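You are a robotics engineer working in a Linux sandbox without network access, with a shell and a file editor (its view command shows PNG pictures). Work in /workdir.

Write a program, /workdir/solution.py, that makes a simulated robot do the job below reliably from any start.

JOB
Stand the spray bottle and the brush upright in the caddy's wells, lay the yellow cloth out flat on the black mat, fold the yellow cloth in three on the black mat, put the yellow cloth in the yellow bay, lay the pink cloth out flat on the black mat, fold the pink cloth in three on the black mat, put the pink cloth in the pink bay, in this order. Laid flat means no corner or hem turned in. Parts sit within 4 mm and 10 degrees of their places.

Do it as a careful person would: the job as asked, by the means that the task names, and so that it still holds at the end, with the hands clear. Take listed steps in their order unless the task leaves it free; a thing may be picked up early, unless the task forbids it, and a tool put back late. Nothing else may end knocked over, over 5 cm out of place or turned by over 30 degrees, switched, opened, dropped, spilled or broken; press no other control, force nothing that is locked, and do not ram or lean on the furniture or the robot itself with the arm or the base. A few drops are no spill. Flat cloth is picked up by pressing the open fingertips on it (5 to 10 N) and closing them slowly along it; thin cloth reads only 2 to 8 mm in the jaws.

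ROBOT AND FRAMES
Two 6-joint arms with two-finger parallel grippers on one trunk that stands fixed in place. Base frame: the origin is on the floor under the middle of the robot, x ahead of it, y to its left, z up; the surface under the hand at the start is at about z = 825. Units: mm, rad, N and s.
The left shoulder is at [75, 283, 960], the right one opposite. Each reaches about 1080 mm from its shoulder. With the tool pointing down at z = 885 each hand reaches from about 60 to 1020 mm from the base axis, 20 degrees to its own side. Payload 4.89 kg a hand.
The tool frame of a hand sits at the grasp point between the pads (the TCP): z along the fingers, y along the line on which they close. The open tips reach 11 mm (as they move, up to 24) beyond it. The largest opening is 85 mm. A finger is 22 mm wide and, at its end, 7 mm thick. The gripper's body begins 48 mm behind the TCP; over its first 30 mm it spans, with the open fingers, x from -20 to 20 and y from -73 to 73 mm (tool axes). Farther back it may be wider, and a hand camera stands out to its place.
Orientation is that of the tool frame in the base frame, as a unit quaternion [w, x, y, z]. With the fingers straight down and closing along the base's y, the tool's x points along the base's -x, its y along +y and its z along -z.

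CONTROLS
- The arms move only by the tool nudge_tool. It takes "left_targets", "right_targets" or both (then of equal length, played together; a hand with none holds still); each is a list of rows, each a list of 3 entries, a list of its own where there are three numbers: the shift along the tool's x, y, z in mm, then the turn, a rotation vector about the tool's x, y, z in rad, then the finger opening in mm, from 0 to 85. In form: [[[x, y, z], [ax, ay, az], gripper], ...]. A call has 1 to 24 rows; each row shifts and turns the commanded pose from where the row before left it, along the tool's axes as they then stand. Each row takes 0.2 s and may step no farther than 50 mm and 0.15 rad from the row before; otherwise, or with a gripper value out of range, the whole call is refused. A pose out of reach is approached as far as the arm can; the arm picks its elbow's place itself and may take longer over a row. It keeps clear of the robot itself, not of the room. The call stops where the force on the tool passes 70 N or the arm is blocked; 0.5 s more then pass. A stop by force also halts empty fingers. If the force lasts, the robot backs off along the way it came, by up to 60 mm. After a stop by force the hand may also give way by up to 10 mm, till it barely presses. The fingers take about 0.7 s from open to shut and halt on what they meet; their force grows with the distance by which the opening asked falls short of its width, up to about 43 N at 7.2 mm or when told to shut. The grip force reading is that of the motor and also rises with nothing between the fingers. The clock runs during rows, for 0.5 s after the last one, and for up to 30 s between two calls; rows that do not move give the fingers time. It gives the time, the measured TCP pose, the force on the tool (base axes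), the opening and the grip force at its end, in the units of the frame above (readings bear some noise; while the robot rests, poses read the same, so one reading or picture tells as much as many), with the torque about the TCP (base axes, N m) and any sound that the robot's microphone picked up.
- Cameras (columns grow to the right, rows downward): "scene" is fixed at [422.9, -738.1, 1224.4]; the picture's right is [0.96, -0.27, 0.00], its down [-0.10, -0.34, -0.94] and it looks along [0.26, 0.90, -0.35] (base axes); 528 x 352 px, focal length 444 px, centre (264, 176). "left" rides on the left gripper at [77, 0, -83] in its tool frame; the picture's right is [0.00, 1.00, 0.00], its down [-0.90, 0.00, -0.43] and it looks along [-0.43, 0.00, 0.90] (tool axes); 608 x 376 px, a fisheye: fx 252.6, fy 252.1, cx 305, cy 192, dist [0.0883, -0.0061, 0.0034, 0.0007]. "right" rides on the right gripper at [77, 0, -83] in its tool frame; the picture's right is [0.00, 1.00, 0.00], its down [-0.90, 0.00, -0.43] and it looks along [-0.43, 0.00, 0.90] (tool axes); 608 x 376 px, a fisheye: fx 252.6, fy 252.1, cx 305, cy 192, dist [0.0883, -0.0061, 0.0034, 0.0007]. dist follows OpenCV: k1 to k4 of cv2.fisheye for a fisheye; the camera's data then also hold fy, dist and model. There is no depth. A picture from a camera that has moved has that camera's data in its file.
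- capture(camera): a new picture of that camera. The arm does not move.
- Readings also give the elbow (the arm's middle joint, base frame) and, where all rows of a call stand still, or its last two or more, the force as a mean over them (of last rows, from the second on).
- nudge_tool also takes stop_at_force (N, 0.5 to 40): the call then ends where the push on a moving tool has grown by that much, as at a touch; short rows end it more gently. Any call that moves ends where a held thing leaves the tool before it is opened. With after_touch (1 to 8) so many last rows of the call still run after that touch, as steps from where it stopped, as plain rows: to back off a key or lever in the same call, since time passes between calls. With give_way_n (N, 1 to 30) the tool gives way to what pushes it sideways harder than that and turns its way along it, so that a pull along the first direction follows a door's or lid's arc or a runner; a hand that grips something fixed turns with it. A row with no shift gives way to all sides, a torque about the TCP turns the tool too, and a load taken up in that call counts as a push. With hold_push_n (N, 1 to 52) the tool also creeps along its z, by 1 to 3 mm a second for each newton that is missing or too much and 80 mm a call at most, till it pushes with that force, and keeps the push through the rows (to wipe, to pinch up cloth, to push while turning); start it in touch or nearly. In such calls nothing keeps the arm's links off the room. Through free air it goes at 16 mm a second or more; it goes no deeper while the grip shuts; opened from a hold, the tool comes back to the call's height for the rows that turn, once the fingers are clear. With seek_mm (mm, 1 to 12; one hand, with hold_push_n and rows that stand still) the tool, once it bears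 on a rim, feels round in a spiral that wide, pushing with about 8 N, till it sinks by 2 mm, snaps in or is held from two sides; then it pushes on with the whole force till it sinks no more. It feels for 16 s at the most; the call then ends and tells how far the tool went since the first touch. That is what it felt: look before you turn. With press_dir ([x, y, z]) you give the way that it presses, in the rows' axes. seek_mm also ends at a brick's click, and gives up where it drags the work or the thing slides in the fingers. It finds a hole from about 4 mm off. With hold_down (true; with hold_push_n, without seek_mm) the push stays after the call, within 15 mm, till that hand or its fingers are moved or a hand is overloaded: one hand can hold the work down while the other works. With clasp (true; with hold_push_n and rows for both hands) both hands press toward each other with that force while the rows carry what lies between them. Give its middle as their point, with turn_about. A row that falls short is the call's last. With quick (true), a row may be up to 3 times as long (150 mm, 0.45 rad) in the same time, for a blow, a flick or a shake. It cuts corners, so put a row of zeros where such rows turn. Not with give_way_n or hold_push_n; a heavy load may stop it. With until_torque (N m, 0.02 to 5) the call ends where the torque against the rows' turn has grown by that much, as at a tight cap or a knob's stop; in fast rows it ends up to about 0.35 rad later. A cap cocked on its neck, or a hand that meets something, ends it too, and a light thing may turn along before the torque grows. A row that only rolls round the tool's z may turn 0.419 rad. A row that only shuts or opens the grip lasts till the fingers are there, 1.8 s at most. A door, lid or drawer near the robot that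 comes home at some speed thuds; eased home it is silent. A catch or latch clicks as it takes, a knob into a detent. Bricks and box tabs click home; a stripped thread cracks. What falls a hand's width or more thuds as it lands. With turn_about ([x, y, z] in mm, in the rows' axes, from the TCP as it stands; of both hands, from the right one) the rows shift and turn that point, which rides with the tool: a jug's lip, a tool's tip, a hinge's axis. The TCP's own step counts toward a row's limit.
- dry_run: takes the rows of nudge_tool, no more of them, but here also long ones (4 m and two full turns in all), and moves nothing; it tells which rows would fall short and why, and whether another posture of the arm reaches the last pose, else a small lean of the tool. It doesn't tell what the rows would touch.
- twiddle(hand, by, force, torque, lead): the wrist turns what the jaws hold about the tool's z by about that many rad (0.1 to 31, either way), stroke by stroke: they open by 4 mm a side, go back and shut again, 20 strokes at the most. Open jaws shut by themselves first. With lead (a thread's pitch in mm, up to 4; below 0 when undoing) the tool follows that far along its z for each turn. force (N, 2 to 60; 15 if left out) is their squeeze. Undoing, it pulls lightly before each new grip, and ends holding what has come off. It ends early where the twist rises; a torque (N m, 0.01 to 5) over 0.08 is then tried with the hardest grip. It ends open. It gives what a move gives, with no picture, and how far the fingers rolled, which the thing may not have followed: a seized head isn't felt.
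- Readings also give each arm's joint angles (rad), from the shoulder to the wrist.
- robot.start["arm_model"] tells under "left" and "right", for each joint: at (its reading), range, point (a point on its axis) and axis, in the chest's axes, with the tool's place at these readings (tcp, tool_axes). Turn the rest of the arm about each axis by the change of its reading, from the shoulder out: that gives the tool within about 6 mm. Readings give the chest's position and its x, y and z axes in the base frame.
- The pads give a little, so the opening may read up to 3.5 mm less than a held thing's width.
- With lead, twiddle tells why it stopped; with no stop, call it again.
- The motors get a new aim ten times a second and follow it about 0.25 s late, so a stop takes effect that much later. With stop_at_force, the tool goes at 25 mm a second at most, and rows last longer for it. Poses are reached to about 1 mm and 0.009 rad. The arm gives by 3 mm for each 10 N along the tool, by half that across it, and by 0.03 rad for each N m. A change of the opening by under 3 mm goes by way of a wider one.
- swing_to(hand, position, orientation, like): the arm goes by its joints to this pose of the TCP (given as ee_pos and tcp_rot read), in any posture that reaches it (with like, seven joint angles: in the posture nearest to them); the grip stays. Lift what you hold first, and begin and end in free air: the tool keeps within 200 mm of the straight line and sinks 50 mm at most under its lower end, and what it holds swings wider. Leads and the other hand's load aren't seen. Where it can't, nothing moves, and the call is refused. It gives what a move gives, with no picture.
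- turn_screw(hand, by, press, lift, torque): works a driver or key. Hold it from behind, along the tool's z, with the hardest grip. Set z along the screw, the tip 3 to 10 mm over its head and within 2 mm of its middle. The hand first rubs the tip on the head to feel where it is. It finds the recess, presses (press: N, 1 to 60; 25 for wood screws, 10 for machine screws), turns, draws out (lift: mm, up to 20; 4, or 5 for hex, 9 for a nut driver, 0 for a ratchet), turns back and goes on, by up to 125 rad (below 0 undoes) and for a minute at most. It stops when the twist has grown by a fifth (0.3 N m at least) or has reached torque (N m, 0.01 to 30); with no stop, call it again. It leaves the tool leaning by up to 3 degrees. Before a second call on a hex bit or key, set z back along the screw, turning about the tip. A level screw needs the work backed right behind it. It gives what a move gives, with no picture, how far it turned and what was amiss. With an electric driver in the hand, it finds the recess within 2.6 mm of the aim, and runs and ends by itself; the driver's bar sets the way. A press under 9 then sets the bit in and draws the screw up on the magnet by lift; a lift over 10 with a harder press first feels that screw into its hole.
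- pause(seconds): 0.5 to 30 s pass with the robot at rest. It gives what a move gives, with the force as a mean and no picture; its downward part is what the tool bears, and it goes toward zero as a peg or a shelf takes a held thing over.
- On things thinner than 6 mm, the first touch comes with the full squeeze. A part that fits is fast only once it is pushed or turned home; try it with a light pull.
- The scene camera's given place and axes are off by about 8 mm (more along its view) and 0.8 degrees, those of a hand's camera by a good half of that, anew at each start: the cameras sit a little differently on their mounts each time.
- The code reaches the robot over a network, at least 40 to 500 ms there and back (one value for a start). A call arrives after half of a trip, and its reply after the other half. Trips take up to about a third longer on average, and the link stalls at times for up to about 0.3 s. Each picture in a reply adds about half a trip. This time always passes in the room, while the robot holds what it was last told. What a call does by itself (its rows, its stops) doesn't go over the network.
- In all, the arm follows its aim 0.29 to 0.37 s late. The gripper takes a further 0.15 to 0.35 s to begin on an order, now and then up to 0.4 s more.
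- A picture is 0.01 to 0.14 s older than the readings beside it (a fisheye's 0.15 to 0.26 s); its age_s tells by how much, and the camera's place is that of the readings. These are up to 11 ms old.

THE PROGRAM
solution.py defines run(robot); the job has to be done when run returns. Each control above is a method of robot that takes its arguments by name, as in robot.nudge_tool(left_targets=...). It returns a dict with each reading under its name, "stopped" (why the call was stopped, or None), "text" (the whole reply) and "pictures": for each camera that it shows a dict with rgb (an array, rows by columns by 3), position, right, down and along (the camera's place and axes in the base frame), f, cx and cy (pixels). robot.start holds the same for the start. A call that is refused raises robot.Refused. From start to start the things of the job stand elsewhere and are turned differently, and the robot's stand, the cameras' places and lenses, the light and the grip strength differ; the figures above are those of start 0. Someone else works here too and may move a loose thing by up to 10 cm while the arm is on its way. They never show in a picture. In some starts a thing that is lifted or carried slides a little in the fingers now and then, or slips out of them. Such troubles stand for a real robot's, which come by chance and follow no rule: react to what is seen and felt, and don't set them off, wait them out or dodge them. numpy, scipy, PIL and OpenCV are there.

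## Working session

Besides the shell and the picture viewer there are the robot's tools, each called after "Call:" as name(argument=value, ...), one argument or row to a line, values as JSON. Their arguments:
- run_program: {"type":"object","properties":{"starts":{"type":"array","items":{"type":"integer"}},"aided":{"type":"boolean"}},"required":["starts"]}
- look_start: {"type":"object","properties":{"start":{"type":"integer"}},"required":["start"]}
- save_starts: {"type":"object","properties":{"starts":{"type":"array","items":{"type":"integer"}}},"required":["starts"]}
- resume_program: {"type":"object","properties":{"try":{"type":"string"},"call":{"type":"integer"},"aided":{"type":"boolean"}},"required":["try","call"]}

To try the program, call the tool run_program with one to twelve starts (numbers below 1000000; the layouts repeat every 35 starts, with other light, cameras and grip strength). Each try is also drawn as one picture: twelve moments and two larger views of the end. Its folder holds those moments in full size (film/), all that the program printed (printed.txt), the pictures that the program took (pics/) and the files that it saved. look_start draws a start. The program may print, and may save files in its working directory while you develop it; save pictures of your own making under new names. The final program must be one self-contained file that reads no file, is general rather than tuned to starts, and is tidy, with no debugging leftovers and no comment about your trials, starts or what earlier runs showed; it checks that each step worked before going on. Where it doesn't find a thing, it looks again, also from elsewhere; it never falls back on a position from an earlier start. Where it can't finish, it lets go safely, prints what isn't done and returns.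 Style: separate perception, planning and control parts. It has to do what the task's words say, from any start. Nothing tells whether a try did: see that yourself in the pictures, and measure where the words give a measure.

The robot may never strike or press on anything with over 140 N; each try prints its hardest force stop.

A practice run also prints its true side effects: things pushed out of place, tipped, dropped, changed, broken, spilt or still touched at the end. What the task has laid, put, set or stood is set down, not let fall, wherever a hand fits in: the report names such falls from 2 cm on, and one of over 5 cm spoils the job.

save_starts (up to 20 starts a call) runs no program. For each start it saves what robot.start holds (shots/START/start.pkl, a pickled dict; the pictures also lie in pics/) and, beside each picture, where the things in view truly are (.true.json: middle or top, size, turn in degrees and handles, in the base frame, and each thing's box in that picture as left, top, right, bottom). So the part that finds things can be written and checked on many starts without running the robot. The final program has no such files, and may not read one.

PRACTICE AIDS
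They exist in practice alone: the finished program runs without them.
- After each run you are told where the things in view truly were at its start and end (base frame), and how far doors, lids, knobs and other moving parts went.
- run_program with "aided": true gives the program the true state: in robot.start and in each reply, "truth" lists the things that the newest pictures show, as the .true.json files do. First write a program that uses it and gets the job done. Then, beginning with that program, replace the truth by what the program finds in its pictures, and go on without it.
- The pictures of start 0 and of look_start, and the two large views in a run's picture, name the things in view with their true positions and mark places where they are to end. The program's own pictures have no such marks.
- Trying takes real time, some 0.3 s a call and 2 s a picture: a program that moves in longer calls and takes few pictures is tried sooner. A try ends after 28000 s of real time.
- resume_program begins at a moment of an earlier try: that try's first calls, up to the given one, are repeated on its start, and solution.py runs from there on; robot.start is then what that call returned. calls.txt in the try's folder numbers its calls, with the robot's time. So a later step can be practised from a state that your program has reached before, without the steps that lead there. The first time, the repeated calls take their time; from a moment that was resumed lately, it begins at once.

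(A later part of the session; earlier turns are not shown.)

```bash
cd /workdir && cat src/30_arms.py src/31_holds.py src/40_control.py src/41_bench.py
```

```text
# ----------------------------------------------------------------------------
# Planning: what the arms can reach
# ----------------------------------------------------------------------------

SHOULDER = {LEFT: np.array([60.0, 420.0, 960.0]), RIGHT: np.array([60.0, -420.0, 960.0])}
SIDE = {LEFT: 1.0, RIGHT: -1.0}
ARM_LENGTH, WRIST_OFFSET, WRIST_LINK, HAND_LENGTH = 788.0, 127.0, 100.0, 266.0
ROLL_RANGE = deg(160)


def arm_heading(hand, p):
    """Heading of the arm's plane with the hand at p: the middle of the wrist's roll."""
    out = (p - SHOULDER[hand])[:2]
    return heading(out) + SIDE[hand] * np.arcsin(min(WRIST_OFFSET / norm(out), 1))


def outward(hand, p):
    return unit((p - SHOULDER[hand])[:2])


def wrist(hand, p, lean):
    """Where the wrist's two outer joints meet, and the forearm's end."""
    along = tool_axes(Pose(p, 0.0, OPEN, lean))[:, 2]
    last = p - HAND_LENGTH * along
    across = np.cross(UP, np.r_[direction(arm_heading(hand, last)), 0.0])
    middle = last - WRIST_LINK * unit(np.cross(along, across))
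    return middle, middle + SIDE[hand] * WRIST_OFFSET * across


def reaches(hand, p, lean=UPRIGHT):
    return norm(wrist(hand, p, lean)[1] - SHOULDER[hand]) <= ARM_LENGTH


def lean_to_reach(hand, p, toward=None, start=UPRIGHT):
    """The least further lean, outward or along a given way, that brings p within reach."""
    toward = outward(hand, p) if toward is None else toward
    for angle in deg(np.arange(0, 52, 2.0)):
        if reaches(hand, p, start + angle * toward):
            break
    return start + angle * toward


def within_reach(hand, pose):
    """The pose, leaning outward if the arm needs that to get there."""
    return pose if reaches(hand, pose.p, pose.lean) else pose._replace(lean=lean_to_reach(hand, pose.p))


def in_roll_range(hand, p, yaw):
    return abs(yaw - arm_heading(hand, p)) <= ROLL_RANGE


def tip_rise(opening):
    """How far open fingertips stay short of shut ones."""
    return np.interp(opening, [0, 20, 40, 60, 85], [0.0, -0.2, 1.2, 5.0, 13.0])


def hand_balls(hand, pose):
    """Balls that enclose a hand with its camera and wrist: centres and radii."""
    half = pose.grip / 2
    fingers = ((half + 4, 10, 13), (half + 10, -15, 16), (half / 2 + 30, -40, 20), (half / 4 + 42, -68, 21))
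    balls = np.array([(0, s * y, z, r) for s in (-1, 1) for y, z, r in fingers]
                     + [(0, 0, -100, 42), (0, 0, -150, 44), (0, 0, -200, 44), (0, 0, -250, 48),
                        (84, 0, -92, 30), (60, 0, -125, 28), (-52, 0, -150, 26)], float)
    middle, forearm = wrist(hand, pose.p, pose.lean)
    links = [middle, (middle + forearm) / 2, forearm]
    return np.r_[tcp(pose) + balls[:, :3] @ tool_axes(pose).T, links], np.r_[balls[:, 3], 55, 55, 58]


def gap_between(left, right):
    (a, ra), (b, rb) = hand_balls(LEFT, left), hand_balls(RIGHT, right)
    return (norm(a[:, None] - b) - ra[:, None] - rb).min()


class Obstacles:
    """The table, the caddy as a block, and other things as posts: by name, rows of x, y, top and radius."""

    def __init__(self, caddy):
        self.caddy, self.posts = caddy, {}

    def note(self, thing, sighting):
        self.posts[thing.name] = np.array([np.r_[centre[:2], centre[2] + radius, radius] for centre, radius in
                                           zip(*thing_balls(thing, sighting.foot, sighting.axis))])

    def room(self, hand, pose, without=None):
        """How far a hand stays off them; its fingertips may touch the table."""
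        centres, radii = hand_balls(hand, pose)
        return min((centres[:, 2] - TABLE_Z - radii)[radii > 16].min(), self.room_for(centres, radii, without))

    def room_for(self, centres, radii, without=None):
        local = self.caddy.local(centres)
        outside = np.c_[np.abs(local[:, :2]) - CADDY_SIZE / 2, local[:, 2] - WELL_DEPTH]
        gaps = [room_among(posts, centres, radii) for name, posts in self.posts.items() if name != without]
        return min([(norm(np.maximum(outside, 0)) - radii).min()] + gaps)


def room_among(posts, centres, radii):
    aside = norm(centres[:, None, :2] - posts[:, :2]) - posts[:, 3]
    above = centres[:, 2:] - posts[:, 2]
    return (np.hypot(np.maximum(aside, 0), np.maximum(above, 0)) - radii[:, None]).min(initial=np.inf)


def thing_balls(thing, foot, axis):
    radius = max(part[2] for part in thing.parts)
    along = np.linspace(radius, thing.length - radius, 5)
    return foot + along[:, None] * axis, np.full(5, radius)


# ----------------------------------------------------------------------------
# Planning: how the left hand holds the bottle and the brush
# ----------------------------------------------------------------------------

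# A hold on a standing thing: the fingertips' height on it, the fingers' angle to it (below 0 with the
# camera on the upper side), and the opening that the hand comes with.
Hold = namedtuple("Hold", "height tilt opening")
HOLDS = {BOTTLE.name: [Hold(48.0, deg(tilt), 70.0) for tilt in (0, -20, -30)],
         BRUSH.name: [Hold(36.0, deg(tilt), 50.0) for tilt in (-30, -36, -42)]}
RIGHTING_TILT = deg(45)
CLEAR = 140.0                   # height at which the fingers pass over everything on the table
YAWS = deg(np.arange(-360, 361, 10.0))


def holding_pose(hold, foot, yaw):
    """The hand's pose with that hold on a thing that stands on foot."""
    lean = hold.tilt * direction(yaw)
    return Pose(foot + np.r_[8 * lean, hold.height], yaw, hold.opening, lean)


def raised(pose, by):
    return pose._replace(p=pose.p + by * UP)


class HoldPlanner:
    """Chooses holds and headings that the left arm reaches, with the most room round the hand."""

    def __init__(self, obstacles):
        self.obstacles = obstacles

    def _room(self, thing, pose):
        """The room round a pose and over it, as far as that matters; None if it is out of reach."""
        if all(in_roll_range(LEFT, p.p, p.yaw) and reaches(LEFT, p.p, p.lean) for p in (pose, raised(pose, 60.0))):
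            return min(self.obstacles.room(LEFT, pose, thing.name), 18.0)
        return None

    def _best_yaw(self, thing, hold, foot, liking):
        options = [(self._room(thing, holding_pose(hold, foot, yaw)), yaw) for yaw in YAWS]
        options = [(room + liking(yaw), yaw) for room, yaw in options if room is not None and room > 0]
        return max(options, default=(None, None))[1]

    def placing(self, thing, foot, holds):
        """The first of these holds, with its yaw, in which the thing can be stood on a place."""
        for hold in holds:
            yaw = self._best_yaw(thing, hold, foot, lambda yaw: -2 * abs(yaw - arm_heading(LEFT, foot)))
            if yaw is not None:
                return hold, yaw
        raise Failed(f"the {thing.name}'s place is out of reach")

    def picking(self, thing, hold, foot, later_yaw, heaps):
        """The yaw at which to take a standing thing, with the fingers off the heaps of cloth."""
        def liking(yaw):
            cloth = room_among(heaps, *hand_balls(LEFT, holding_pose(hold, foot, yaw)))
            return 0.5 * min(cloth, 10.0) - 1.5 * abs(yaw - later_yaw)
        yaw = self._best_yaw(thing, hold, foot, liking)
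        if yaw is None:
            raise Failed(f"the {thing.name} stands out of reach")
        return yaw

    def across(self, thing, sighting, tilt):
        """The pose in which to take a lying thing, with the fingers tilted toward its foot."""
        p = sighting.foot + 0.45 * thing.length * sighting.axis + (2 + 11 * np.sin(tilt) - thing.width / 2) * UP
        middle = arm_heading(LEFT, p)
        off = wrap(heading(sighting.axis) - middle, 0.0, 2 * np.pi if tilt else np.pi)
        yaw = middle + np.clip(off, -ROLL_RANGE, ROLL_RANGE)
        lean = -tilt * direction(yaw) if tilt else lean_to_reach(LEFT, p, direction(yaw))
        return Pose(p, yaw, thing.width + 26.0, lean)

    def can_right(self, thing, sighting):
        """Whether a lying thing can be taken so that a quarter turn of the wrist stands it up."""
        pose = self.across(thing, sighting, RIGHTING_TILT)
        return reaches(LEFT, raised(pose, 130.0).p, pose.lean) and self.obstacles.room(LEFT, pose, thing.name) > -2

    def carrying(self, thing, hold, start, end, heaps):
        """The lowest clear way that keeps a thing upright from one foot and yaw to another."""
        steps = np.linspace(0, 1, int(norm(end[0] - start[0]) / 25 + abs(end[1] - start[1]) / ROW_TURN / 2) + 2)
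        for lift in (50.0, 70.0, 100.0, 135.0):
            feet = [np.r_[start[0][:2] * (1 - t) + end[0][:2] * t, TABLE_Z + lift] for t in steps]
            poses = [holding_pose(hold, foot, start[1] * (1 - t) + end[1] * t) for foot, t in zip(feet, steps)]
            loads = [thing_balls(thing, foot, UP) for foot in feet]
            if min([self.obstacles.room(LEFT, pose, thing.name) for pose in poses[1:-1]]
                   + [self.obstacles.room_for(*load, thing.name) for load in loads]
                   + [room_among(heaps, *load) for load in loads]) > 8.0:
                break
        return [pose._replace(grip=0.0) for pose in poses]


# ----------------------------------------------------------------------------
# Control: the two hands
# ----------------------------------------------------------------------------

MAX_ROWS, ROW_TURN = 24, 0.145
GIVE = 0.3                      # mm that the arm yields along the tool for each newton


class Hands:
    """Moves the hands to poses in the base frame and keeps the latest readings."""

    def __init__(self, robot):
        self.robot, self.reading = robot, robot.start
        self.aim = {h: self._measured(h, min(self.width(h), OPEN)) for h in HANDS}
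        self.mount_error = {h: np.zeros(6) for h in HANDS}

    def pos(self, hand):
        return np.array(self.reading[hand + "_ee_pos"], float) + TIP * self.axes(hand)[:, 2]

    def axes(self, hand):
        w, x, y, z = self.reading[hand + "_tcp_rot"]
        return Rotation.from_quat([x, y, z, w]).as_matrix()

    def width(self, hand):
        return float(self.reading[hand + "_gripper_width"])

    def force(self, hand):
        return np.array(self.reading[hand + "_ft_force"], float)

    def look(self, hand):
        picture = self.robot.capture(camera=hand)["pictures"][hand]
        return View(picture, hand, self.width(hand), self.mount_error[hand])

    def move(self, goals, step=45.0, rest=0, **options):
        """Takes each hand through its poses, both in step. False if the move ended early."""
        return self.play(self.paths(goals, step, rest), **options)

    def paths(self, goals, step=45.0, rest=0):
        goals = {h: [g] if isinstance(g, Pose) else list(g) for h, g in goals.items()}
        at = {h: self.aim[h] for h in goals}
        paths = {h: [] for h in goals}
        for leg in range(max(len(g) for g in goals.values())):
            to = {h: Pose(*(old if new is None else new for old, new in zip(at[h], g[min(leg, len(g) - 1)])))
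                  for h, g in goals.items()}
            rows = int(np.ceil(max(self._rows_needed(at[h], to[h], step) for h in goals)))
            for h in goals:
                paths[h] += [blend(at[h], to[h], k / rows)._replace(grip=to[h].grip) for k in range(1, rows + 1)]
            at = to
        return {h: path + path[-1:] * rest for h, path in paths.items()}

    def least_gap(self, paths):
        """How near the hands come to each other on these paths."""
        rows = len(next(iter(paths.values())))
        return min(gap_between(*(paths[h][k] if h in paths else self.aim[h] for h in HANDS)) for k in range(rows))

    @staticmethod
    def _rows_needed(a, b, step):
        return max(norm(b.p - a.p) / step, np.hypot(b.yaw - a.yaw, norm(b.lean - a.lean)) / ROW_TURN, 1)

    def play(self, paths, **options):
        DEBUG_gap(self, paths)
        for first in range(0, len(next(iter(paths.values()))), MAX_ROWS):
            part = {h: path[first:first + MAX_ROWS] for h, path in paths.items()}
            rows = {h + "_targets": self._rows(h, path) for h, path in part.items()}
            self.reading = self.robot.nudge_tool(**rows, **options)
            arrived = [self._follow(h, path, options) for h, path in part.items()]
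            if self.reading["stopped"] or not all(arrived):
                DEBUG_stop(self, part, arrived)
                return False
        return True

    def press(self, paths, push, **options):
        """Plays paths while the hands keep pushing straight down."""
        options["hold_push_n"] = push
        if len(paths) == 1:
            (hand,) = paths
            options["press_dir"] = (-UP @ tool_axes(self.aim[hand])).tolist()
        return self.play(paths, **options)

    def _rows(self, hand, path):
        rows, last = [], self.aim[hand]
        for pose in path:
            back = tool_axes(last).T
            turn = Rotation.from_matrix(back @ tool_axes(pose)).as_rotvec()
            rows.append([(back @ (tcp(pose) - tcp(last))).tolist(), turn.tolist(), float(np.clip(pose.grip, 0, OPEN))])
            last = pose
        return rows

    def _measured(self, hand, grip):
        yaw, lean = yaw_and_lean(self.axes(hand))
        return Pose(self.pos(hand), wrap(yaw, arm_heading(hand, self.pos(hand))), grip, lean)

    def _follow(self, hand, path, options):
        """Keeps the aim in step with the robot's commanded pose. False if the hand fell short."""
        end = path[-1]
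        here = self._measured(hand, end.grip)
        askew = Rotation.from_matrix(tool_axes(end).T @ self.axes(hand)).magnitude()
        pressed = "hold_push_n" in options
        arrived = (norm(end.p - here.p) < 15.0 or pressed) and askew < 0.06
        DEBUG_follow(self, hand, path, here, askew, options)
        if self.reading["stopped"] or not arrived:
            self.aim[hand] = end._replace(p=here.p) if askew < 0.02 else here
        elif pressed:
            self.aim[hand] = end._replace(p=here.p - GIVE * self.force(hand)[2] * UP)
        elif norm(self.force(hand)) < 4.0 and norm(end.p - here.p) > 1.5:
            self.aim[hand] = end._replace(p=here.p)
        else:
            self.aim[hand] = end
        return arrived


# ----------------------------------------------------------------------------
# Control: getting about over the table
# ----------------------------------------------------------------------------

PARKED = {LEFT: (-150.0, 330.0), RIGHT: (60.0, -310.0)}


class Bench:
    """The hands at work over the mat."""

    def __init__(self, hands, mat):
        self.hands, self.mat = hands, mat

    def where(self, hand):
        return self.mat.local(self.hands.aim[hand].p)

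    def parked(self, hand):
        p = self.mat.world(PARKED[hand], 200.0)
        middle = arm_heading(hand, p)
        return Pose(p, np.clip(self.hands.aim[hand].yaw, middle - 2.2, middle + 2.2), OPEN, UPRIGHT)

    def alone(self, hand, goal):
        """Takes one hand to a pose and the other out of its way."""
        self.travel({hand: goal, OTHER[hand]: self.parked(OTHER[hand])})

    def _route(self, hand, goal, detour=0.0):
        """Up, across and down to a pose; a detour leads round by a place farther from the other hand."""
        aim, here, there = self.hands.aim[hand], self.where(hand), self.mat.local(goal.p)
        if norm((there - here)[:2]) < 45 and abs(goal.yaw - aim.yaw) < 0.5 and not detour:
            return [goal]
        other = self.where(OTHER[hand])[:2]
        start, end = (self.mat.world(p[:2] + detour * unit(p[:2] - other), max(p[2], CLEAR)) for p in (here, there))
        return [within_reach(hand, aim._replace(p=start)), within_reach(hand, goal._replace(p=end)), goal]

    def travel(self, goals):
        """Takes hands to their poses: together, or one by one where they would meet."""
        orders = ([list(goals)], [[h] for h in goals], [[h] for h in reversed(goals)])
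        ways = [(order, detour) for detour in (0.0, 40.0, 90.0) for order in orders]
        least = min(LEAST_GAP, gap_between(*(self.hands.aim[h] for h in HANDS))) - 2
        way = next((way for way in ways if self._gap_on(goals, *way) >= least), None)
        if way is None and len(goals) == 2:
            self.hands.move({h: self._route(h, self.parked(h), 40.0) for h in HANDS})
            way = max(ways, key=lambda way: self._gap_on(goals, *way))
        if way is None:
            way = max(ways, key=lambda way: self._gap_on(goals, *way))
        if self._gap_on(goals, *way) < least - 12:
            raise Failed("the hands are in each other's way")
        for group in way[0]:
            self.hands.move({h: self._route(h, goals[h], way[1]) for h in group})

    def _gap_on(self, goals, order, detour):
        hands, start, gaps = self.hands, dict(self.hands.aim), []
        for group in order:
            paths = hands.paths({h: self._route(h, goals[h], detour) for h in group})
            gaps.append(hands.least_gap(paths))
            hands.aim.update({h: path[-1] for h, path in paths.items()})
        hands.aim = start
        return min(gaps)
```

```bash
cd /workdir && cat src/42_thing_hand.py src/50_scene.py src/51_things_job.py dev/dbg.py dev/e14.py
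```

```text
# ----------------------------------------------------------------------------
# Control: handling the bottle and the brush
# ----------------------------------------------------------------------------

class ThingHand(Bench):
    """The left hand as it takes a thing, carries it and stands it down."""

    def has(self, thing):
        return thing.width - 4.5 < self.hands.width(LEFT) < thing.width + 4.5

    def over(self, pose):
        """Goes to where the hand looks down on a pose from above everything."""
        above = Pose(np.r_[pose.p[:2] - 35 * direction(pose.yaw), self.mat.origin[2] + CLEAR], pose.yaw, OPEN, UPRIGHT)
        self.travel({LEFT: within_reach(LEFT, above)})

    def reach_down(self, pose):
        """Lowers the open hand to a pose. False if it met something on the way."""
        self.hands.move({LEFT: [pose._replace(p=np.r_[pose.p[:2], self.hands.aim[LEFT].p[2]])]})
        return self.hands.move({LEFT: pose}, step=6.0, stop_at_force=6.0)

    def shut_on(self, thing):
        opening = self.hands.aim[LEFT].grip
        self.hands.move({LEFT: [Pose(grip=w) for w in np.linspace(opening, thing.width - 8, 6)] + [Pose(grip=0.0)]}, rest=2)
        say(self.hands, ' shut', LEFT)
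        return self.has(thing)

    def carry(self, thing, poses):
        """Goes through poses. False if the thing has left the fingers."""
        self.hands.move({LEFT: poses}, step=30.0)
        say(self.hands, ' carried', LEFT)
        return self.has(thing)

    def lower(self, seated, from_height):
        """Lowers the load to a touch on its way to a pose; tells how high over that the hand ended."""
        self.hands.move({LEFT: raised(seated, from_height)}, step=15.0, rest=2)
        miss = self.hands.pos(LEFT) - raised(seated, from_height).p
        self.hands.aim[LEFT] = self.hands.aim[LEFT]._replace(p=self.hands.pos(LEFT))
        log('   miss', miss.round(1))
        self.hands.move({LEFT: [raised(seated, from_height - 2), raised(seated, -5.0)]}, step=2.2, stop_at_force=3.0)
        log('   lowered', (self.hands.pos(LEFT) - seated.p).round(1), self.hands.force(LEFT), self.hands.reading['stopped'])
        return (self.hands.pos(LEFT) - seated.p)[2]

    def insert(self, thing, seated):
        """Stands the load in a well: from the rim, by a light push and then by feeling round. True if it is in."""
        hands = self.hands
        height = self.lower(seated, WELL_DEPTH + 15.0)
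        for rows, options in ((14, {}), (4, {"seek_mm": 4.0})):
            if height > WELL_DEPTH - 5 and self.has(thing):
                hands.press({LEFT: [hands.aim[LEFT]] * rows}, 5.0, **options)
                height = (hands.pos(LEFT) - seated.p)[2]
                log('   pushed', options, (hands.pos(LEFT) - seated.p).round(1), hands.force(LEFT))
        if 2.0 < height <= WELL_DEPTH - 5:
            hands.move({LEFT: raised(hands.aim[LEFT], -height - 3)}, step=2.2, stop_at_force=6.0)
            log('   sunk', (hands.pos(LEFT) - seated.p).round(1), hands.force(LEFT))
        return (hands.pos(LEFT) - seated.p)[2] < WELL_DEPTH / 2

    def let_go(self, thing, opening):
        """Eases off the push, opens the fingers and rises clear."""
        hands = self.hands
        eased = Pose(hands.pos(LEFT) + 0.3 * UP)
        hands.move({LEFT: [eased] + [Pose(grip=w) for w in np.linspace(thing.width - 4, opening, 6)]}, rest=2)
        self.rise()

    def rise(self):
        aim = self.hands.aim[LEFT]
        self.hands.move({LEFT: within_reach(LEFT, raised(aim, max(CLEAR - self.where(LEFT)[2], 0.0)))}, step=20.0)


# ----------------------------------------------------------------------------
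# The job: getting to know the table
# ----------------------------------------------------------------------------

# Each hand's poses (place, height, heading on the mat) for pictures that measure its camera's mount.
MOUNT_VIEWS = ((LEFT, (-40, 60), 206, 90), (LEFT, (0, -50), 125, -75), (RIGHT, (60, 0), 206, 15), (RIGHT, (-50, 0), 125, 165))


class Scene:
    """The mat and the caddy, and what the hands have to keep clear of."""

    def __init__(self, hands):
        self.hands = hands
        self.mat = self._measure_mat()
        self.bench = Bench(hands, self.mat)
        self.obstacles = Obstacles(None)
        self.wells = {}

    def _measure_mat(self):
        hands = self.hands
        views = [View(hands.robot.start["pictures"][h], h, hands.width(h)) for h in HANDS]
        for shift in ((0, 0), (60, 80), (60, -160), (-120, 80)):
            if any(shift):
                hands.move({h: Pose(hands.aim[h].p + np.r_[shift, 0]) for h in HANDS})
                views = [hands.look(h) for h in HANDS]
            mat = find_mat(views)
            if mat is None:
                continue
            bench = Bench(hands, mat)
            for hand, place, height, turn in MOUNT_VIEWS:
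                bench.alone(hand, Pose(mat.world(place, height), mat.yaw + deg(turn), OPEN, UPRIGHT))
                views.append(hands.look(hand))
            mat, mounts, scatter = fit_mounts(views, mat)
            log("CAL", mat.origin.round(2).tolist(), ",", round(float(np.degrees(mat.yaw)), 3), ",", [mounts[h].round(5).tolist() for h in HANDS], "#", scatter); say(hands, "cal")
            if scatter < 1.0:
                hands.mount_error = mounts
                return mat
        raise Failed("the mat was not found")

    def floor_at(self, p):
        """The height of the table, the mat or the caddy's floor under a point; None off the table."""
        place = self.mat.local(p)[:2]
        if place.min() < TABLE_EDGE - 10 or place.max() > 520:
            return None
        if (np.abs(self.obstacles.caddy.local(p)[:2]) < CADDY_SIZE / 2).all():
            return self.obstacles.caddy.origin[2]
        return self.mat.origin[2] if np.abs(place).max() < MAT_SIDE / 2 else TABLE_Z

    def measure_caddy(self, over=(17.0, -30.0)):
        """Looks down on the caddy, which stands loose, and notes where it and its wells now are."""
        known = self.obstacles.caddy
        places = [self.mat.world(place) for place in ((300, 0), (300, 140), (200, -60), (380, 20))]
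        for place in ([known.world(over)] if known else []) + places:
            pose = Pose(np.r_[place[:2], self.mat.origin[2] + 231], self.mat.yaw, OPEN, UPRIGHT)
            self.bench.alone(RIGHT, within_reach(RIGHT, pose))
            view = self.hands.look(RIGHT)
            caddy = (known and fit_caddy(view, known)) or find_caddy(view)
            if caddy:
                log('CADDY', caddy.origin.round(1), round(np.degrees(caddy.yaw), 2))
                self.obstacles.caddy, self.caddy_view = caddy, view
                return view
        raise Failed("the caddy was not found")


# ----------------------------------------------------------------------------
# The job: the bottle and the brush into their wells
# ----------------------------------------------------------------------------

GOOD_MATCH, MOST_TRIES = 0.55, 7
# Where the left hand stands to look for them, and the way it looks.
LOOKOUTS = (((-90, 300), U), ((-90, 140), U), ((-90, 400), U), ((60, 300), U), ((-60, -20), U), ((0, 230), V),
            ((120, 100), U), ((0, 380), -V), ((100, -40), U))
SPARE_PLACE, FAR_ASIDE = (20.0, 20.0), (240.0, -420.0)


class ThingsJob:
    def __init__(self, scene):
        self.scene, self.hands, self.mat, self.obstacles = scene, scene.hands, scene.mat, scene.obstacles
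        self.work, self.planner = ThingHand(scene.hands, scene.mat), HoldPlanner(scene.obstacles)
        self.sightings, self.heaps = {}, np.zeros((0, 4))

    # Looking

    def _note(self, thing, sighting):
        self.sightings[thing.name] = sighting
        self.obstacles.note(thing, sighting)

    def _spot(self, view):
        """Notes the things that a view shows; gives their sightings by name."""
        shades, seen = Shades(view), {}
        for thing in THINGS:
            sighting = find_thing(shades, thing, self.scene.floor_at)
            if sighting and sighting.match > GOOD_MATCH:
                seen[thing.name] = sighting
                self._note(thing, sighting)
                shades.strike_off(thing, sighting)
            log('   spot', thing.name, sighting and (sighting.foot.round(1), sighting.axis.round(2), round(sighting.match, 2)))
        return seen

    def _note_heaps(self, view):
        outlines = [find_cloth(view, self.mat, colour, lambda u, v: v > MAT_SIDE / 2 + 50 * (u > 150), (60, 300), h=12.0)
                    for colour in DYES]
        rims = [self.mat.world(outline.points[::12])[:, :2] for outline in outlines if outline]
        if rims:
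            self.heaps = np.array([(x, y, TABLE_Z + 45, 2.0) for x, y in np.concatenate(rims)])

    def _search(self, thing):
        """Looks for a thing from one place after another, till it and all others are found."""
        found = None
        for k, (place, look) in enumerate(LOOKOUTS):
            pose = Pose(self.mat.world(place, 240.0), self.mat.yaw + heading(look), OPEN, UPRIGHT)
            self.work.alone(LEFT, within_reach(LEFT, pose))
            view = self.hands.look(LEFT)
            if k == 0:
                self._note_heaps(view)
            found = self._spot(view).get(thing.name, found)
            if found and (len(self.sightings) == len(THINGS) or k >= 2):
                return found
        raise Failed(f"the {thing.name} was not found")

    def _still_there(self, thing, sighting, shades):
        """The sighting made exact with one more picture; None if that shows the thing gone from there."""
        shades.append(Shades(self.hands.look(LEFT)))
        near = refine(shades[-1:], thing, sighting, 2.0, 0.5)
        log('   near', near.foot.round(1), round(near.match, 2))
        if near.match < 0.35:
            return None
        return refine(shades, thing, near, 1.0, 0.125) if norm(near.foot - sighting.foot) < 4 else near

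    def _lean_in_well(self, thing, view):
        """How far a thing leans in its well; None if it isn't there."""
        shades, foot = Shades(view), self.obstacles.caddy.world(thing.well)
        tilt, match = climb(lambda x: shades.match(thing, Sighting(foot, unit(np.r_[x, 100.0])), WELL_DEPTH + 8),
                            (0.0, 0.0), 4.0, 0.5)
        log('   inwell', thing.name, tilt, round(match, 2))
        return np.arctan(norm(tilt) / 100) if match > 0.45 else None

    # Doing

    def stand_in_well(self, thing):
        for _ in range(MOST_TRIES):
            view = self.scene.measure_caddy()
            caddy, lean = self.obstacles.caddy, self._lean_in_well(thing, view)
            if lean is not None and lean < deg(7):
                self._note(thing, Sighting(caddy.world(thing.well), UP))
                return
            well = find_well(view, caddy, thing)
            well = caddy.world(thing.well) if well is None else well
            sighting = self._search(thing) if lean is None else Sighting(well, UP)
            if sighting.axis[2] > 0.5:
                self._move_to_well(thing, sighting, well)
            elif self.planner.can_right(thing, sighting):
                self._stand_up(thing, sighting)
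            else:
                self._lay_handy(thing, sighting)
        raise Failed(f"the {thing.name} could not be stood in its well")

    def _take(self, thing, sighting, pose_for):
        """Grips a thing, looking again over it and beside it. Gives its last sighting; None if it has none."""
        work, shades = self.work, []
        work.over(pose_for(sighting))
        sighting = self._still_there(thing, sighting, shades)
        if sighting is None:
            return None
        self._note(thing, sighting)
        pose = pose_for(sighting)
        arrived = work.reach_down(pose)
        sighting = self._still_there(thing, sighting, shades) or sighting
        if arrived and norm(pose_for(sighting).p - pose.p) < 5 and work.shut_on(thing):
            return sighting
        work.let_go(thing, pose.grip)
        return None

    def _move_to_well(self, thing, sighting, well):
        work, planner = self.work, self.planner
        hold, end_yaw = planner.placing(thing, well, HOLDS[thing.name])
        yaw = planner.picking(thing, hold, sighting.foot, end_yaw, self.heaps)
        log('PICK', thing.name, sighting.foot.round(1), np.degrees([hold.tilt, yaw, end_yaw]).round())
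        sighting = self._take(thing, sighting, lambda seen: holding_pose(hold, seen.foot, yaw))
        if sighting is None:
            return
        ahead = (holding_pose(hold, sighting.foot, yaw).p - self.hands.pos(LEFT))[:2] @ direction(yaw)
        log('   ahead %.1f' % ahead, sighting.foot.round(1))
        well = well - np.r_[ahead * direction(end_yaw), 0.0]
        if DEBUG_drop(self, thing, hold, sighting, yaw): return
        if work.carry(thing, planner.carrying(thing, hold, (sighting.foot, yaw), (well, end_yaw), self.heaps)):
            if not work.insert(thing, holding_pose(hold, well, end_yaw)._replace(grip=0.0)) and work.has(thing):
                self._stand_aside(thing, hold, well, end_yaw)
        work.let_go(thing, thing.width + 22)

    def _stand_aside(self, thing, hold, foot, yaw):
        """Takes the held thing to a free place on the mat and lowers it there."""
        spare = self.mat.world(SPARE_PLACE)
        end_yaw = self.planner.placing(thing, spare, [hold])[1]
        if self.work.carry(thing, self.planner.carrying(thing, hold, (foot, yaw), (spare, end_yaw), self.heaps)):
            self.work.lower(holding_pose(hold, spare, end_yaw)._replace(grip=0.0), 25.0)

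    def _stand_up(self, thing, sighting):
        """Takes a thing that lies, turns it upright and stands it on the mat."""
        log('RIGHTING', thing.name, sighting.foot.round(), sighting.axis.round(2))
        self.work.travel({RIGHT: self.work.parked(RIGHT)._replace(p=self.mat.world(FAR_ASIDE, 200.0))})
        if self._take(thing, sighting, lambda seen: self.planner.across(thing, seen, RIGHTING_TILT)):
            lifted = raised(self.hands.aim[LEFT], 130.0)
            hold = Hold(0.45 * thing.length, RIGHTING_TILT, thing.width + 26.0)
            if self.work.carry(thing, [lifted, lifted._replace(lean=-lifted.lean)]):
                self._stand_aside(thing, hold, lifted.p, lifted.yaw)
            self.work.let_go(thing, hold.opening)

    def _lay_handy(self, thing, sighting):
        """Takes a thing that lies awkwardly and lays it on the mat, across the arm's way."""
        log('HANDY', thing.name, sighting.foot.round(), sighting.axis.round(2))
        if self._take(thing, sighting, lambda seen: self.planner.across(thing, seen, 0.0)):
            aim, spare = self.hands.aim[LEFT], self.mat.world(SPARE_PLACE, 2.0)
            yaw = arm_heading(LEFT, spare) + np.copysign(np.pi / 2, aim.yaw - arm_heading(LEFT, aim.p))
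            laid = Pose(spare, yaw, 0.0, turned(aim.lean, yaw - aim.yaw))
            if self.work.carry(thing, [raised(aim, CLEAR), raised(laid, CLEAR)]):
                self.work.lower(laid, 20.0)
            self.work.let_go(thing, thing.width + 26.0)

import time, json, os
T0 = time.time()
def truth(r, name):
    for t in r.get('truth') or []:
        if t['name'] == name: return t
def log(*a):
    with open('log.txt', 'a') as f: print(*a, file=f)
def say(H, tag, *hs):
    r = H.reading
    log(tag, 't', r['t'], *[f"{h[0]} w{r[h + '_gripper_width']}" for h in hs], 'wall %.0f' % (time.time() - T0))
def load_view(f, hand=None, opening=85, mount=np.zeros(6)):
    p = json.load(open(f[:-4] + '.json')); p['rgb'] = cv2.imread(f)[..., ::-1].copy()
    return View(p, hand or ('left' if 'left' in f else 'right'), opening, mount)
np.set_printoptions(precision=2, suppress=True, linewidth=160)
_n = [0]
def DEBUG_outline(rgb, grid, o, tag=''):
    img = np.ascontiguousarray(rgb[..., ::-1]); step = grid[0, 1, 0] - grid[0, 0, 0]
    px = lambda p: (int((p[0] - grid[0, 0, 0]) / step), int((grid[0, 0, 1] - p[1]) / step))
    for p in o.points[::6]: cv2.circle(img, px(p), 1, (255, 255, 0))
    for p in o.points[o.hidden]: cv2.circle(img, px(p), 1, (255, 0, 255))
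    for k in o.corners:
        cv2.line(img, px(k.at - 3 * k.inward), px(k.at - 14 * k.inward), (0, 0, 255), 2)
        cv2.putText(img, '%d' % (100 * k.trust), px(k.at - 22 * k.inward), 0, 1.1, (0, 200, 0), 3)
    cv2.putText(img, 'A=%d' % (o.area / 100), (5, img.shape[0] - 10), 0, 1.2, (0, 0, 255), 2)
    _n[0] += 1
    cv2.imwrite('top_%02d%s.jpg' % (_n[0], tag), img)

def DEBUG_stop(H, part, arrived):
    st = H.reading['stopped']
    if st and 'as much as was asked' in st: return
    log('  !! SHORT', st, *[(h, p[-1].p.round(), round(float(np.degrees(p[-1].yaw))), H.pos(h), round(float(np.degrees(H.aim[h].yaw)))) for h, p in part.items()], H.reading['text'].split('chest axes')[-1][50:])
def variant(robot):
    x = round(float(robot.start['pictures']['left']['position'][0]))
    return {517: 0, 485: 1, 482: 2, 483: 2, 305: 3, 545: 4, 477: 5}.get(x, 0)
def DEBUG_follow(H, hand, path, here, askew, options):
    with open('follow.txt', 'a') as f:
        print(H.reading['t'], hand, 'err', (here.p - path[-1].p).round(1), 'askew %.3f' % askew, 'laststep %.0f' % (norm(path[-1].p - path[-2].p) if len(path) > 1 else -1), 'F', H.force(hand), options, bool(H.reading['stopped']), file=f)
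def DEBUG_gap(H, paths):
    g = H.least_gap(paths)
    if g < 10: log('  !! GAP', round(g), 't', H.reading['t'])
_s = [0]
def DEBUG_snap(H, hand, tag):
    _s[0] += 1; cv2.imwrite('s%02d_%s_%s.jpg' % (_s[0], hand[0], tag), H.look(hand).rgb[40:310, 155:455, ::-1])

def DEBUG_level(H, hands, idle):
    for h in hands:
        ax = direction(H.aim[h].yaw)
        log('   lvl', h[0], 'tilt %.1f' % (1000 * H.axes(h)[2, 1]), 'tq %.0f' % ((H.torque(h) - idle[h])[:2] @ ax), 'Fz %.1f' % H.force(h)[2], 'z %.1f' % (H.pos(h)[2] - 827 + tip_rise(H.aim[h].grip)))
def variant(robot): return int(robot.start['pictures']['left']['rgb'].astype(int).sum()) % 1009

def DEBUG_caddy(m, n, p, grow):
    side = {}
    for mi, ni, pi in zip(m, n, p): side.setdefault(('yp'[int(pi[0] > 0)], int(ni[0]), int(ni[1])), []).append(mi)
    log('   caddyfit grow %.2f' % grow, {''.join(map(str, k)): (round(float(np.median(v)), 1), len(v)) for k, v in sorted(side.items())})
def DEBUG_well(thing, circle, good): log('   wellfit', thing.name, circle.round(2), good.sum())

def DEBUG_strip(view, pixels, x, a, b):
    log('   stripfit', x, round(a, 2), b)
    _s[0] += 1; im = view.rgb[..., ::-1].copy(); cv2.imwrite('bay%02d.png' % _s[0], im)
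def DEBUG_box(J, box):
    log('BOX', box.centre.round(), box.size.round(), round(np.degrees(box.angle), 1), [round(box.missing(s)) for s in BOX_CORNERS], [int(100 * box.tip(s).trust) for s in BOX_CORNERS], round(box.misfit(), 1), 'cr', len(box.outline.creases), 'A %.3f' % (box.outline.area / CLOTH_SIDE ** 2), DEBUG_true(J, J.mat))
def kinds(lay): return ''.join('Q' if abs(turned(lay.pinches[h].inward, lay.turns[h]) @ lay.lane.left) > 0.7 else 'P' for h in HANDS)
def DEBUG_drop(*a): return False

LAST = {}
def DEBUG_watch(robot):
    class R:
        start, Refused = robot.start, robot.Refused
        def __getattr__(s, k): return getattr(robot, k)
        def capture(s, **k):
            r = robot.capture(**k); LAST['r'] = r; return r
    return R()
def DEBUG_true(J, F):
    t = truth(LAST.get('r', {}), J.colour + ' cloth')
    if not t: return ''
    c = F.local(t['corners']); c = c[np.argsort(np.arctan2(*(c - c.mean(0))[:, 1::-1].T))]
    return 'TRUE %s top %.0f %s' % (F.local(t['centre']).round(1), t['top_z'] - F.origin[2], ' '.join('%.0f,%.0f,%.0f' % tuple(p) for p in c))
def DEBUG_folded(J, tag, box):
    log(tag, box.centre.round(1), box.size.round(), round(np.degrees(box.angle), 1), round(box.misfit(), 1), box.folded_to(STRIP_WIDTH), DEBUG_true(J, J.mat))
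def DEBUG_true_strip(J, strip):
    t = truth(LAST.get('r', {}), J.colour + ' cloth')
    if not t: return strip
    c = J._bay().local(t['centre'])[:2]
    return Strip(c, None, strip.angle if strip else 0.0) if norm(c) < 25 else None
def DEBUG_enough(J, box):
    t = J.hands.reading['t'] - J.t0
    if t > 330 and not box.spread(): raise Failed('time')
    return t > 230 and box.spread()
def DEBUG_lenient(J): return True
def run(robot):
    global VAR, PEEK, COMB_STEP
    robot = DEBUG_watch(robot); VAR = variant(robot)
    H = Hands(robot)
    try:
        S = Scene(H); J = ThingsJob(S)
        for thing in THINGS:
            J.stand_in_well(thing); say(H, 'DONE ' + thing.name)
        for k, colour in enumerate(DYES):
            if H.reading['t'] > 520: break
            PEEK = True; COMB_STEP = (2.0, 0.7)[(VAR + k) % 2]
            log('CLOTH', colour, COMB_STEP); J = ClothJob(S, colour); J.t0 = H.reading['t']
            for _ in range(2):
                box = J.lay_flat(); say(H, 'FLAT %s' % box.flat())
                box = J.fold_in_three(box)
                if box: break
            else: raise Failed('fold')
            J.put_away(box); say(H, 'DONE ' + colour)
    except Failed as e: log('FAILED', e)
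    say(H, 'end')
```

```bash
cd /workdir && cat src/43_cloth_hands.py
```

```text
# ----------------------------------------------------------------------------
# Control: handling cloth
# ----------------------------------------------------------------------------

PINCH_PUSH, STROKE_PUSH = 8.0, 3.0
LEAST_CLOTH, ONE_PLEAT = 1.0, 3.3       # openings: below the first the jaws are empty
STRIP_HEIGHT, STRIP_LEAN, STRIP_RELEASE = 105.0, deg(20), 22.0


def step_tilt(step, opening):
    """The hand's tilt that sets one fingertip so much higher than the other."""
    return np.clip(step / (opening + 7), -0.2, 0.2)


class ClothHands(Bench):
    """Pinches, lays and smooths cloth. held has the pinch of each hand that holds some."""

    def __init__(self, hands, planner):
        super().__init__(hands, planner.mat)
        self.planner, self.held = planner, {}

    def grip(self, hand):
        """A hand's pinch as the hand now stands."""
        pinch, aim = self.held[hand], self.hands.aim[hand]
        return pinch._replace(at=self.where(hand)[:2], inward=turned(pinch.inward, aim.yaw - pinch.yaw), yaw=aim.yaw,
                              lean=aim.lean, bisector=turned(pinch.bisector, aim.yaw - pinch.yaw))

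    def holding(self):
        """Whether every hand still has its cloth; those that have not are struck off."""
        lost = [h for h in self.held if self.hands.width(h) < LEAST_CLOTH]
        for hand in lost:
            del self.held[hand]
        return not lost

    def _at(self, hand, h, shift=(0.0, 0.0)):
        """The present place, shifted along the mat, with the fingertips h over it."""
        return Pose(self.mat.world(self.where(hand)[:2] + shift, h + 11 * np.sin(norm(self.hands.aim[hand].lean))))

    def _work_jaws(self, openings, shifts, push, step_up=0.0):
        """Goes through openings while pressing down. Each hand shifts by so much per mm of opening,
        and tilts so that the finger which stands still is step_up higher than the other."""
        paths = {}
        for hand, shift in shifts.items():
            start = self.hands.aim[hand]
            paths[hand] = [start] * 3
            for k, opening in enumerate(openings):
                creep = 0.03 * (k % 2) * U          # rows that move keep to their time
                offset = self.mat.along(shift * (opening - start.grip) + creep)
                sink = tip_rise(opening) - tip_rise(start.grip)
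                tilt = (step_tilt(step_up, start.grip) - step_tilt(step_up, opening)) * self.mat.along(unit(shift))[:2]
                paths[hand].append(Pose(start.p + offset - sink * UP, start.yaw, opening, start.lean + tilt))
        self.hands.press(paths, push)

    def pinch(self, pinches, thickness=0.0):
        """Presses open fingertips on the cloth and draws the outer one in. True if all hold it.

        With a thickness, the inner finger stands on so much cloth and the outer one beside it.
        """
        pinches = {h: p._replace(lean=p.lean + step_tilt(thickness, p.opening) * self.mat.along(p.inward)[:2])
                   for h, p in pinches.items()}
        self.travel({h: self.planner.pose(p, 40.0) for h, p in pinches.items()})
        self.hands.move({h: self.planner.pose(p, thickness + 4.0) for h, p in pinches.items()}, step=20.0)
        opening = max(p.opening for p in pinches.values())
        self._work_jaws(np.r_[np.linspace(opening, 0, 9)[1:], 0, 0, 0],
                        {h: -p.inward / 2 for h, p in pinches.items()}, PINCH_PUSH, thickness)
        say(self.hands, ' shut', *pinches)
        self.held.update(pinches)
        self.hands.move({h: self._at(h, thickness + 14.0)._replace(lean=p.lean) for h, p in pinches.items()}, step=10.0)
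        say(self.hands, ' pinched', *pinches)
        return self.holding()

    def _lift_off(self, hands):
        self.hands.move({h: Pose(self.hands.aim[h].p + 45 * UP) for h in hands}, step=25.0)
        for hand in hands:
            self.held.pop(hand, None)
            DEBUG_snap(self.hands, hand, 'off')

    def let_go(self, hands):
        """Lowers what the hands hold, opens them and lifts them off."""
        if hands:
            self.hands.move({h: self._at(h, 12.0) for h in hands})
            self.hands.move({h: Pose(grip=45.0) for h in hands})
            self._lift_off(hands)

    def undo_pinch(self, hands, floor=0.0, extra=14.0):
        """Sets a pinched rim down with its edge outward and draws the pleat out flat."""
        if not hands:
            return
        grips = {h: self.grip(h) for h in hands}
        self.hands.move({h: [self._at(h, floor + z, d * g.inward) for d, z in ((0.0, 11.0), (8.0, 3.0))]
                         for h, g in grips.items()}, step=8.0)
        self.stroke({h: -8.0 * g.inward for h, g in grips.items()})
        opening = max(g.opening for g in grips.values()) + extra
        self._work_jaws(np.r_[np.linspace(0, opening, 10)[1:], opening, opening],
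                        {h: -g.inward / 2 for h, g in grips.items()}, STROKE_PUSH)
        self._lift_off(hands)

    def stroke(self, shifts):
        """Slides fingertips that nearly touch along the surface while they press on it."""
        goals = {h: Pose(self.hands.aim[h].p + self.mat.along(shift)) for h, shift in shifts.items()}
        paths = self.hands.paths(goals, step=6.0)
        self.hands.press({h: [self.hands.aim[h]] * 4 + path for h, path in paths.items()}, STROKE_PUSH)

    def slide(self, moves, floor=0.0):
        """Presses shut fingertips on the cloth and draws it along: by hand, a place and a shift."""
        poses = {}
        for hand, (at, shift) in moves.items():
            yaw = self.planner.free_yaw(hand, (at, at + shift), self.hands.aim[hand].yaw)
            poses[hand] = Pose(self.mat.world(at, 40.0), yaw, 0.0, UPRIGHT)
        self.travel(poses)
        self.hands.move({h: self._at(h, floor + 3.0) for h in moves}, step=20.0)
        self.stroke({h: shift for h, (_, shift) in moves.items()})
        self.hands.move({h: self._at(h, 30.0) for h in moves}, step=25.0)

    def trail_out(self, turn):
        """Lets the cloth hang from the left hand and draws it out along the table."""
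        world, (u, v, h), aim = self.mat.world, self.where(LEFT), self.hands.aim[LEFT]
        rise = [aim._replace(p=world((u, v), max(h, 60.0))),
                Pose(world((0.2 * u, v), max(h, 190.0)), aim.yaw + 0.3 * turn, 0.0, UPRIGHT),
                Pose(world((10, -60), 360.0), aim.yaw + turn, 0.0, UPRIGHT)]
        lane = (((15, -110), 360.0), ((15, -110), 326.0), ((8, 0), 271.0), ((-10, 215), 46.0), ((-10, 245), 21.0))
        if self.hands.move({LEFT: [within_reach(LEFT, pose) for pose in rise]}):
            self.hands.move({LEFT: [Pose(world(*stage)) for stage in lane]}, step=35.0)
        say(self.hands, ' trailed', LEFT)
        return self.holding()

    def _hoist(self, lay):
        """Lifts the cloth with both hands and swings it to the start of its lane."""
        lane, start = lay.lane, {h: self.where(h)[:2] for h in HANDS}
        middle, hem = (start[LEFT] + start[RIGHT]) / 2, start[LEFT] - start[RIGHT]
        swing = wrap(heading(lane.left) - heading(hem))
        along, top = lane.way[0]
        goals = {h: [] for h in HANDS}
        for t, rise in ((0.1, 0.33), (0.3, 0.67), (0.6, 0.95), (1.0, 1.0)):
            centre = middle * (1 - t) + (along * lane.drag + (lane.middle @ lane.left) * lane.left) * t
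            half = direction(heading(hem) + swing * t) * norm(hem) / 2
            for h in HANDS:
                aim = self.hands.aim[h]
                pose = Pose(self.mat.world(centre + SIDE[h] * half, top * rise), aim.yaw + lay.turns[h] * t, 0.0,
                            turned(aim.lean, swing * t))
                goals[h].append(within_reach(h, pose))
        self.hands.move(goals)
        return self.holding()

    def lay_out(self, lay):
        """Lifts the cloth, draws it taut between the hands and lays it down along the lane."""
        lane, hands = lay.lane, self.hands
        middle = (lay.ends[LEFT] + lay.ends[RIGHT]) / 2

        def stage(span, along, height, across=lane.left):
            at = along * lane.drag + (middle @ lane.left) * lane.left
            poses = {h: hands.aim[h]._replace(p=self.mat.world(at + SIDE[h] * span / 2 * across, height)) for h in HANDS}
            upright = {h: within_reach(h, pose._replace(lean=UPRIGHT)) for h, pose in poses.items()}
            return upright if gap_between(upright[LEFT], upright[RIGHT]) > 0 else poses

        if self._hoist(lay):
            widest = min(CLOTH_SIDE + 10, norm(lay.ends[LEFT] - lay.ends[RIGHT]) + 4)
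            hands.move({h: Pose(pose.p) for h, pose in stage(widest, *lane.way[0]).items()}, step=3.0, stop_at_force=1.2)
        span = norm(hands.pos(LEFT) - hands.pos(RIGHT)) - 7
        say(hands, ' taut %.0f' % span, LEFT, RIGHT)
        end, across = middle @ lane.drag, unit(lay.ends[LEFT] - lay.ends[RIGHT])
        stages = [stage(span, *point) for point in lane.way[1:]]
        stages += [stage(span, end - 45, 45.0, across), stage(span, end, 16.0, across)]
        for _ in HANDS:
            if hands.move({h: [poses[h] for poses in stages] for h in HANDS}, step=28.0):
                break
            stages = [poses for poses in stages if poses[LEFT].p[2] < hands.aim[LEFT].p[2]] or stages[-1:]
        say(hands, ' laid', LEFT, RIGHT)
        return self.holding()

    def set_down(self):
        """Releases cloth that was drawn along: a single pleat is drawn flat, a bunch is let go."""
        if len(self.held) == 2 and gap_between(*(self.hands.aim[h]._replace(lean=UPRIGHT) for h in HANDS)) < 2:
            self._release([RIGHT])
            self.travel({RIGHT: self.parked(RIGHT)})
        self._release(list(self.held))

    def _release(self, hands):
        if any(self.hands.aim[h].lean.any() for h in hands):
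            self.hands.move({h: Pose(lean=UPRIGHT) for h in hands})
        self.undo_pinch([h for h in hands if self.hands.width(h) < ONE_PLEAT or self.held[h].trust > SURE])
        self.let_go([h for h in hands if h in self.held])

    def turn_over(self, hinge, drag, floor):
        """Carries the held hem over a line through hinge and lets it go on the far side; gives where, by hand."""
        goals = {}
        for hand in HANDS:
            at = self.where(hand)[:2]
            radius = (hinge - at) @ drag
            goals[hand] = [Pose(self.mat.world(at + drag * (radius * (1 - np.cos(t)) - 6 * t / np.pi),
                                               floor + 7 + 0.8 * radius * np.sin(t)))
                           for t in np.linspace(0, np.pi, 9)[1:]]
        self.hands.move(goals, step=15.0)
        say(self.hands, ' flipped', LEFT, RIGHT)
        places = {h: self.where(h)[:2] for h in HANDS}
        self.hands.move({h: [self._at(h, floor + 7, 0.75 * opening * drag)._replace(grip=opening) for opening in (8.0, 16.0, 24.0)]
                         for h in HANDS}, rest=2)
        self._lift_off(HANDS)
        return places

    def comb(self, places, drag, yaws, floor):
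        """Pins the cloth with one fingertip of each hand while the other one strokes its hem out."""
        lean = -step_tilt(-COMB_STEP, 0.0) * self.mat.along(drag)[:2]
        self.travel({h: Pose(self.mat.world(at, 40.0), yaws[h], 0.0, lean) for h, at in places.items()})
        self.hands.move({h: self._at(h, floor + 2.0) for h in places}, step=20.0)
        self._work_jaws(np.r_[np.linspace(0, 50, 9)[1:], 50, 50], {h: drag / 2 for h in places}, STROKE_PUSH, -COMB_STEP)
        self._lift_off(list(places))

    def shift_strip(self, start, end):
        """Presses the right hand's open fingertips on a strip and slides it from one frame to another."""
        low = 6.0 - tip_rise(70.0)
        self.travel({RIGHT: Pose(start.world((0, 0), 50.0), start.yaw, 70.0, UPRIGHT)})
        self.hands.move({RIGHT: Pose(start.world((0, 0), low))}, step=20.0)
        hands = self.hands
        path = hands.paths({RIGHT: Pose(end.world((0, 0), low), end.yaw)}, step=3.0)[RIGHT]
        hands.press({RIGHT: [hands.aim[RIGHT]] * 7 + path}, STROKE_PUSH)
        self._lift_off([RIGHT])

    def carry_strip(self, bay, places, turn):
        """Takes folded cloth that hangs from its edge to a bay; places are the hands' own there."""
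        goals = {}
        for hand, place in places.items():
            aim, over = self.hands.aim[hand], bay.world(place + 35 * U, STRIP_HEIGHT)
            lean = lean_to_reach(hand, over - 40 * UP, bay.along(U)[:2], STRIP_LEAN * bay.along(U)[:2])
            goals[hand] = [Pose(self.mat.world(self.where(hand)[:2] + 15 * U, 60.0)),
                           Pose(self.mat.world((90.0, self.mat.local(over)[1]), STRIP_HEIGHT), aim.yaw + turn),
                           Pose(over, lean=lean)]
        self.hands.move(goals, step=25.0)
        say(self.hands, ' over', LEFT, RIGHT)
        for h in HANDS: DEBUG_snap(self.hands, h, 'carry')
        return self.holding()

    def bed_strip(self, bay, places):
        """Lays the hanging cloth down in the bay, lets its edge fall outward and draws the fingers off."""
        hands, goals = self.hands, {}
        for hand, place in places.items():
            aim = hands.aim[hand]
            low = 3.0 + (STRIP_RELEASE / 2 + 7) * np.sin(norm(aim.lean))
            goals[hand] = [Pose(bay.world(place + ahead * U, low + height),
                                lean=lean_to_reach(hand, bay.world(place + ahead * U, low + height), bay.along(U)[:2],
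                                                   STRIP_LEAN * bay.along(U)[:2]))
                           for ahead, height in ((35, 52), (20, 24), (9, 7), (0, 0))]
        hands.move(goals, step=10.0, stop_at_force=10.0)
        say(hands, ' bedded', LEFT, RIGHT)
        hands.move({h: Pose(grip=STRIP_RELEASE) for h in places})
        for h in HANDS: DEBUG_snap(self.hands, h, 'open')
        hands.move({h: Pose(hands.aim[h].p + 30 * unit(UP - 0.6 * np.r_[hands.aim[h].lean, 0])) for h in places}, step=8.0)
        self._lift_off(list(places))
```

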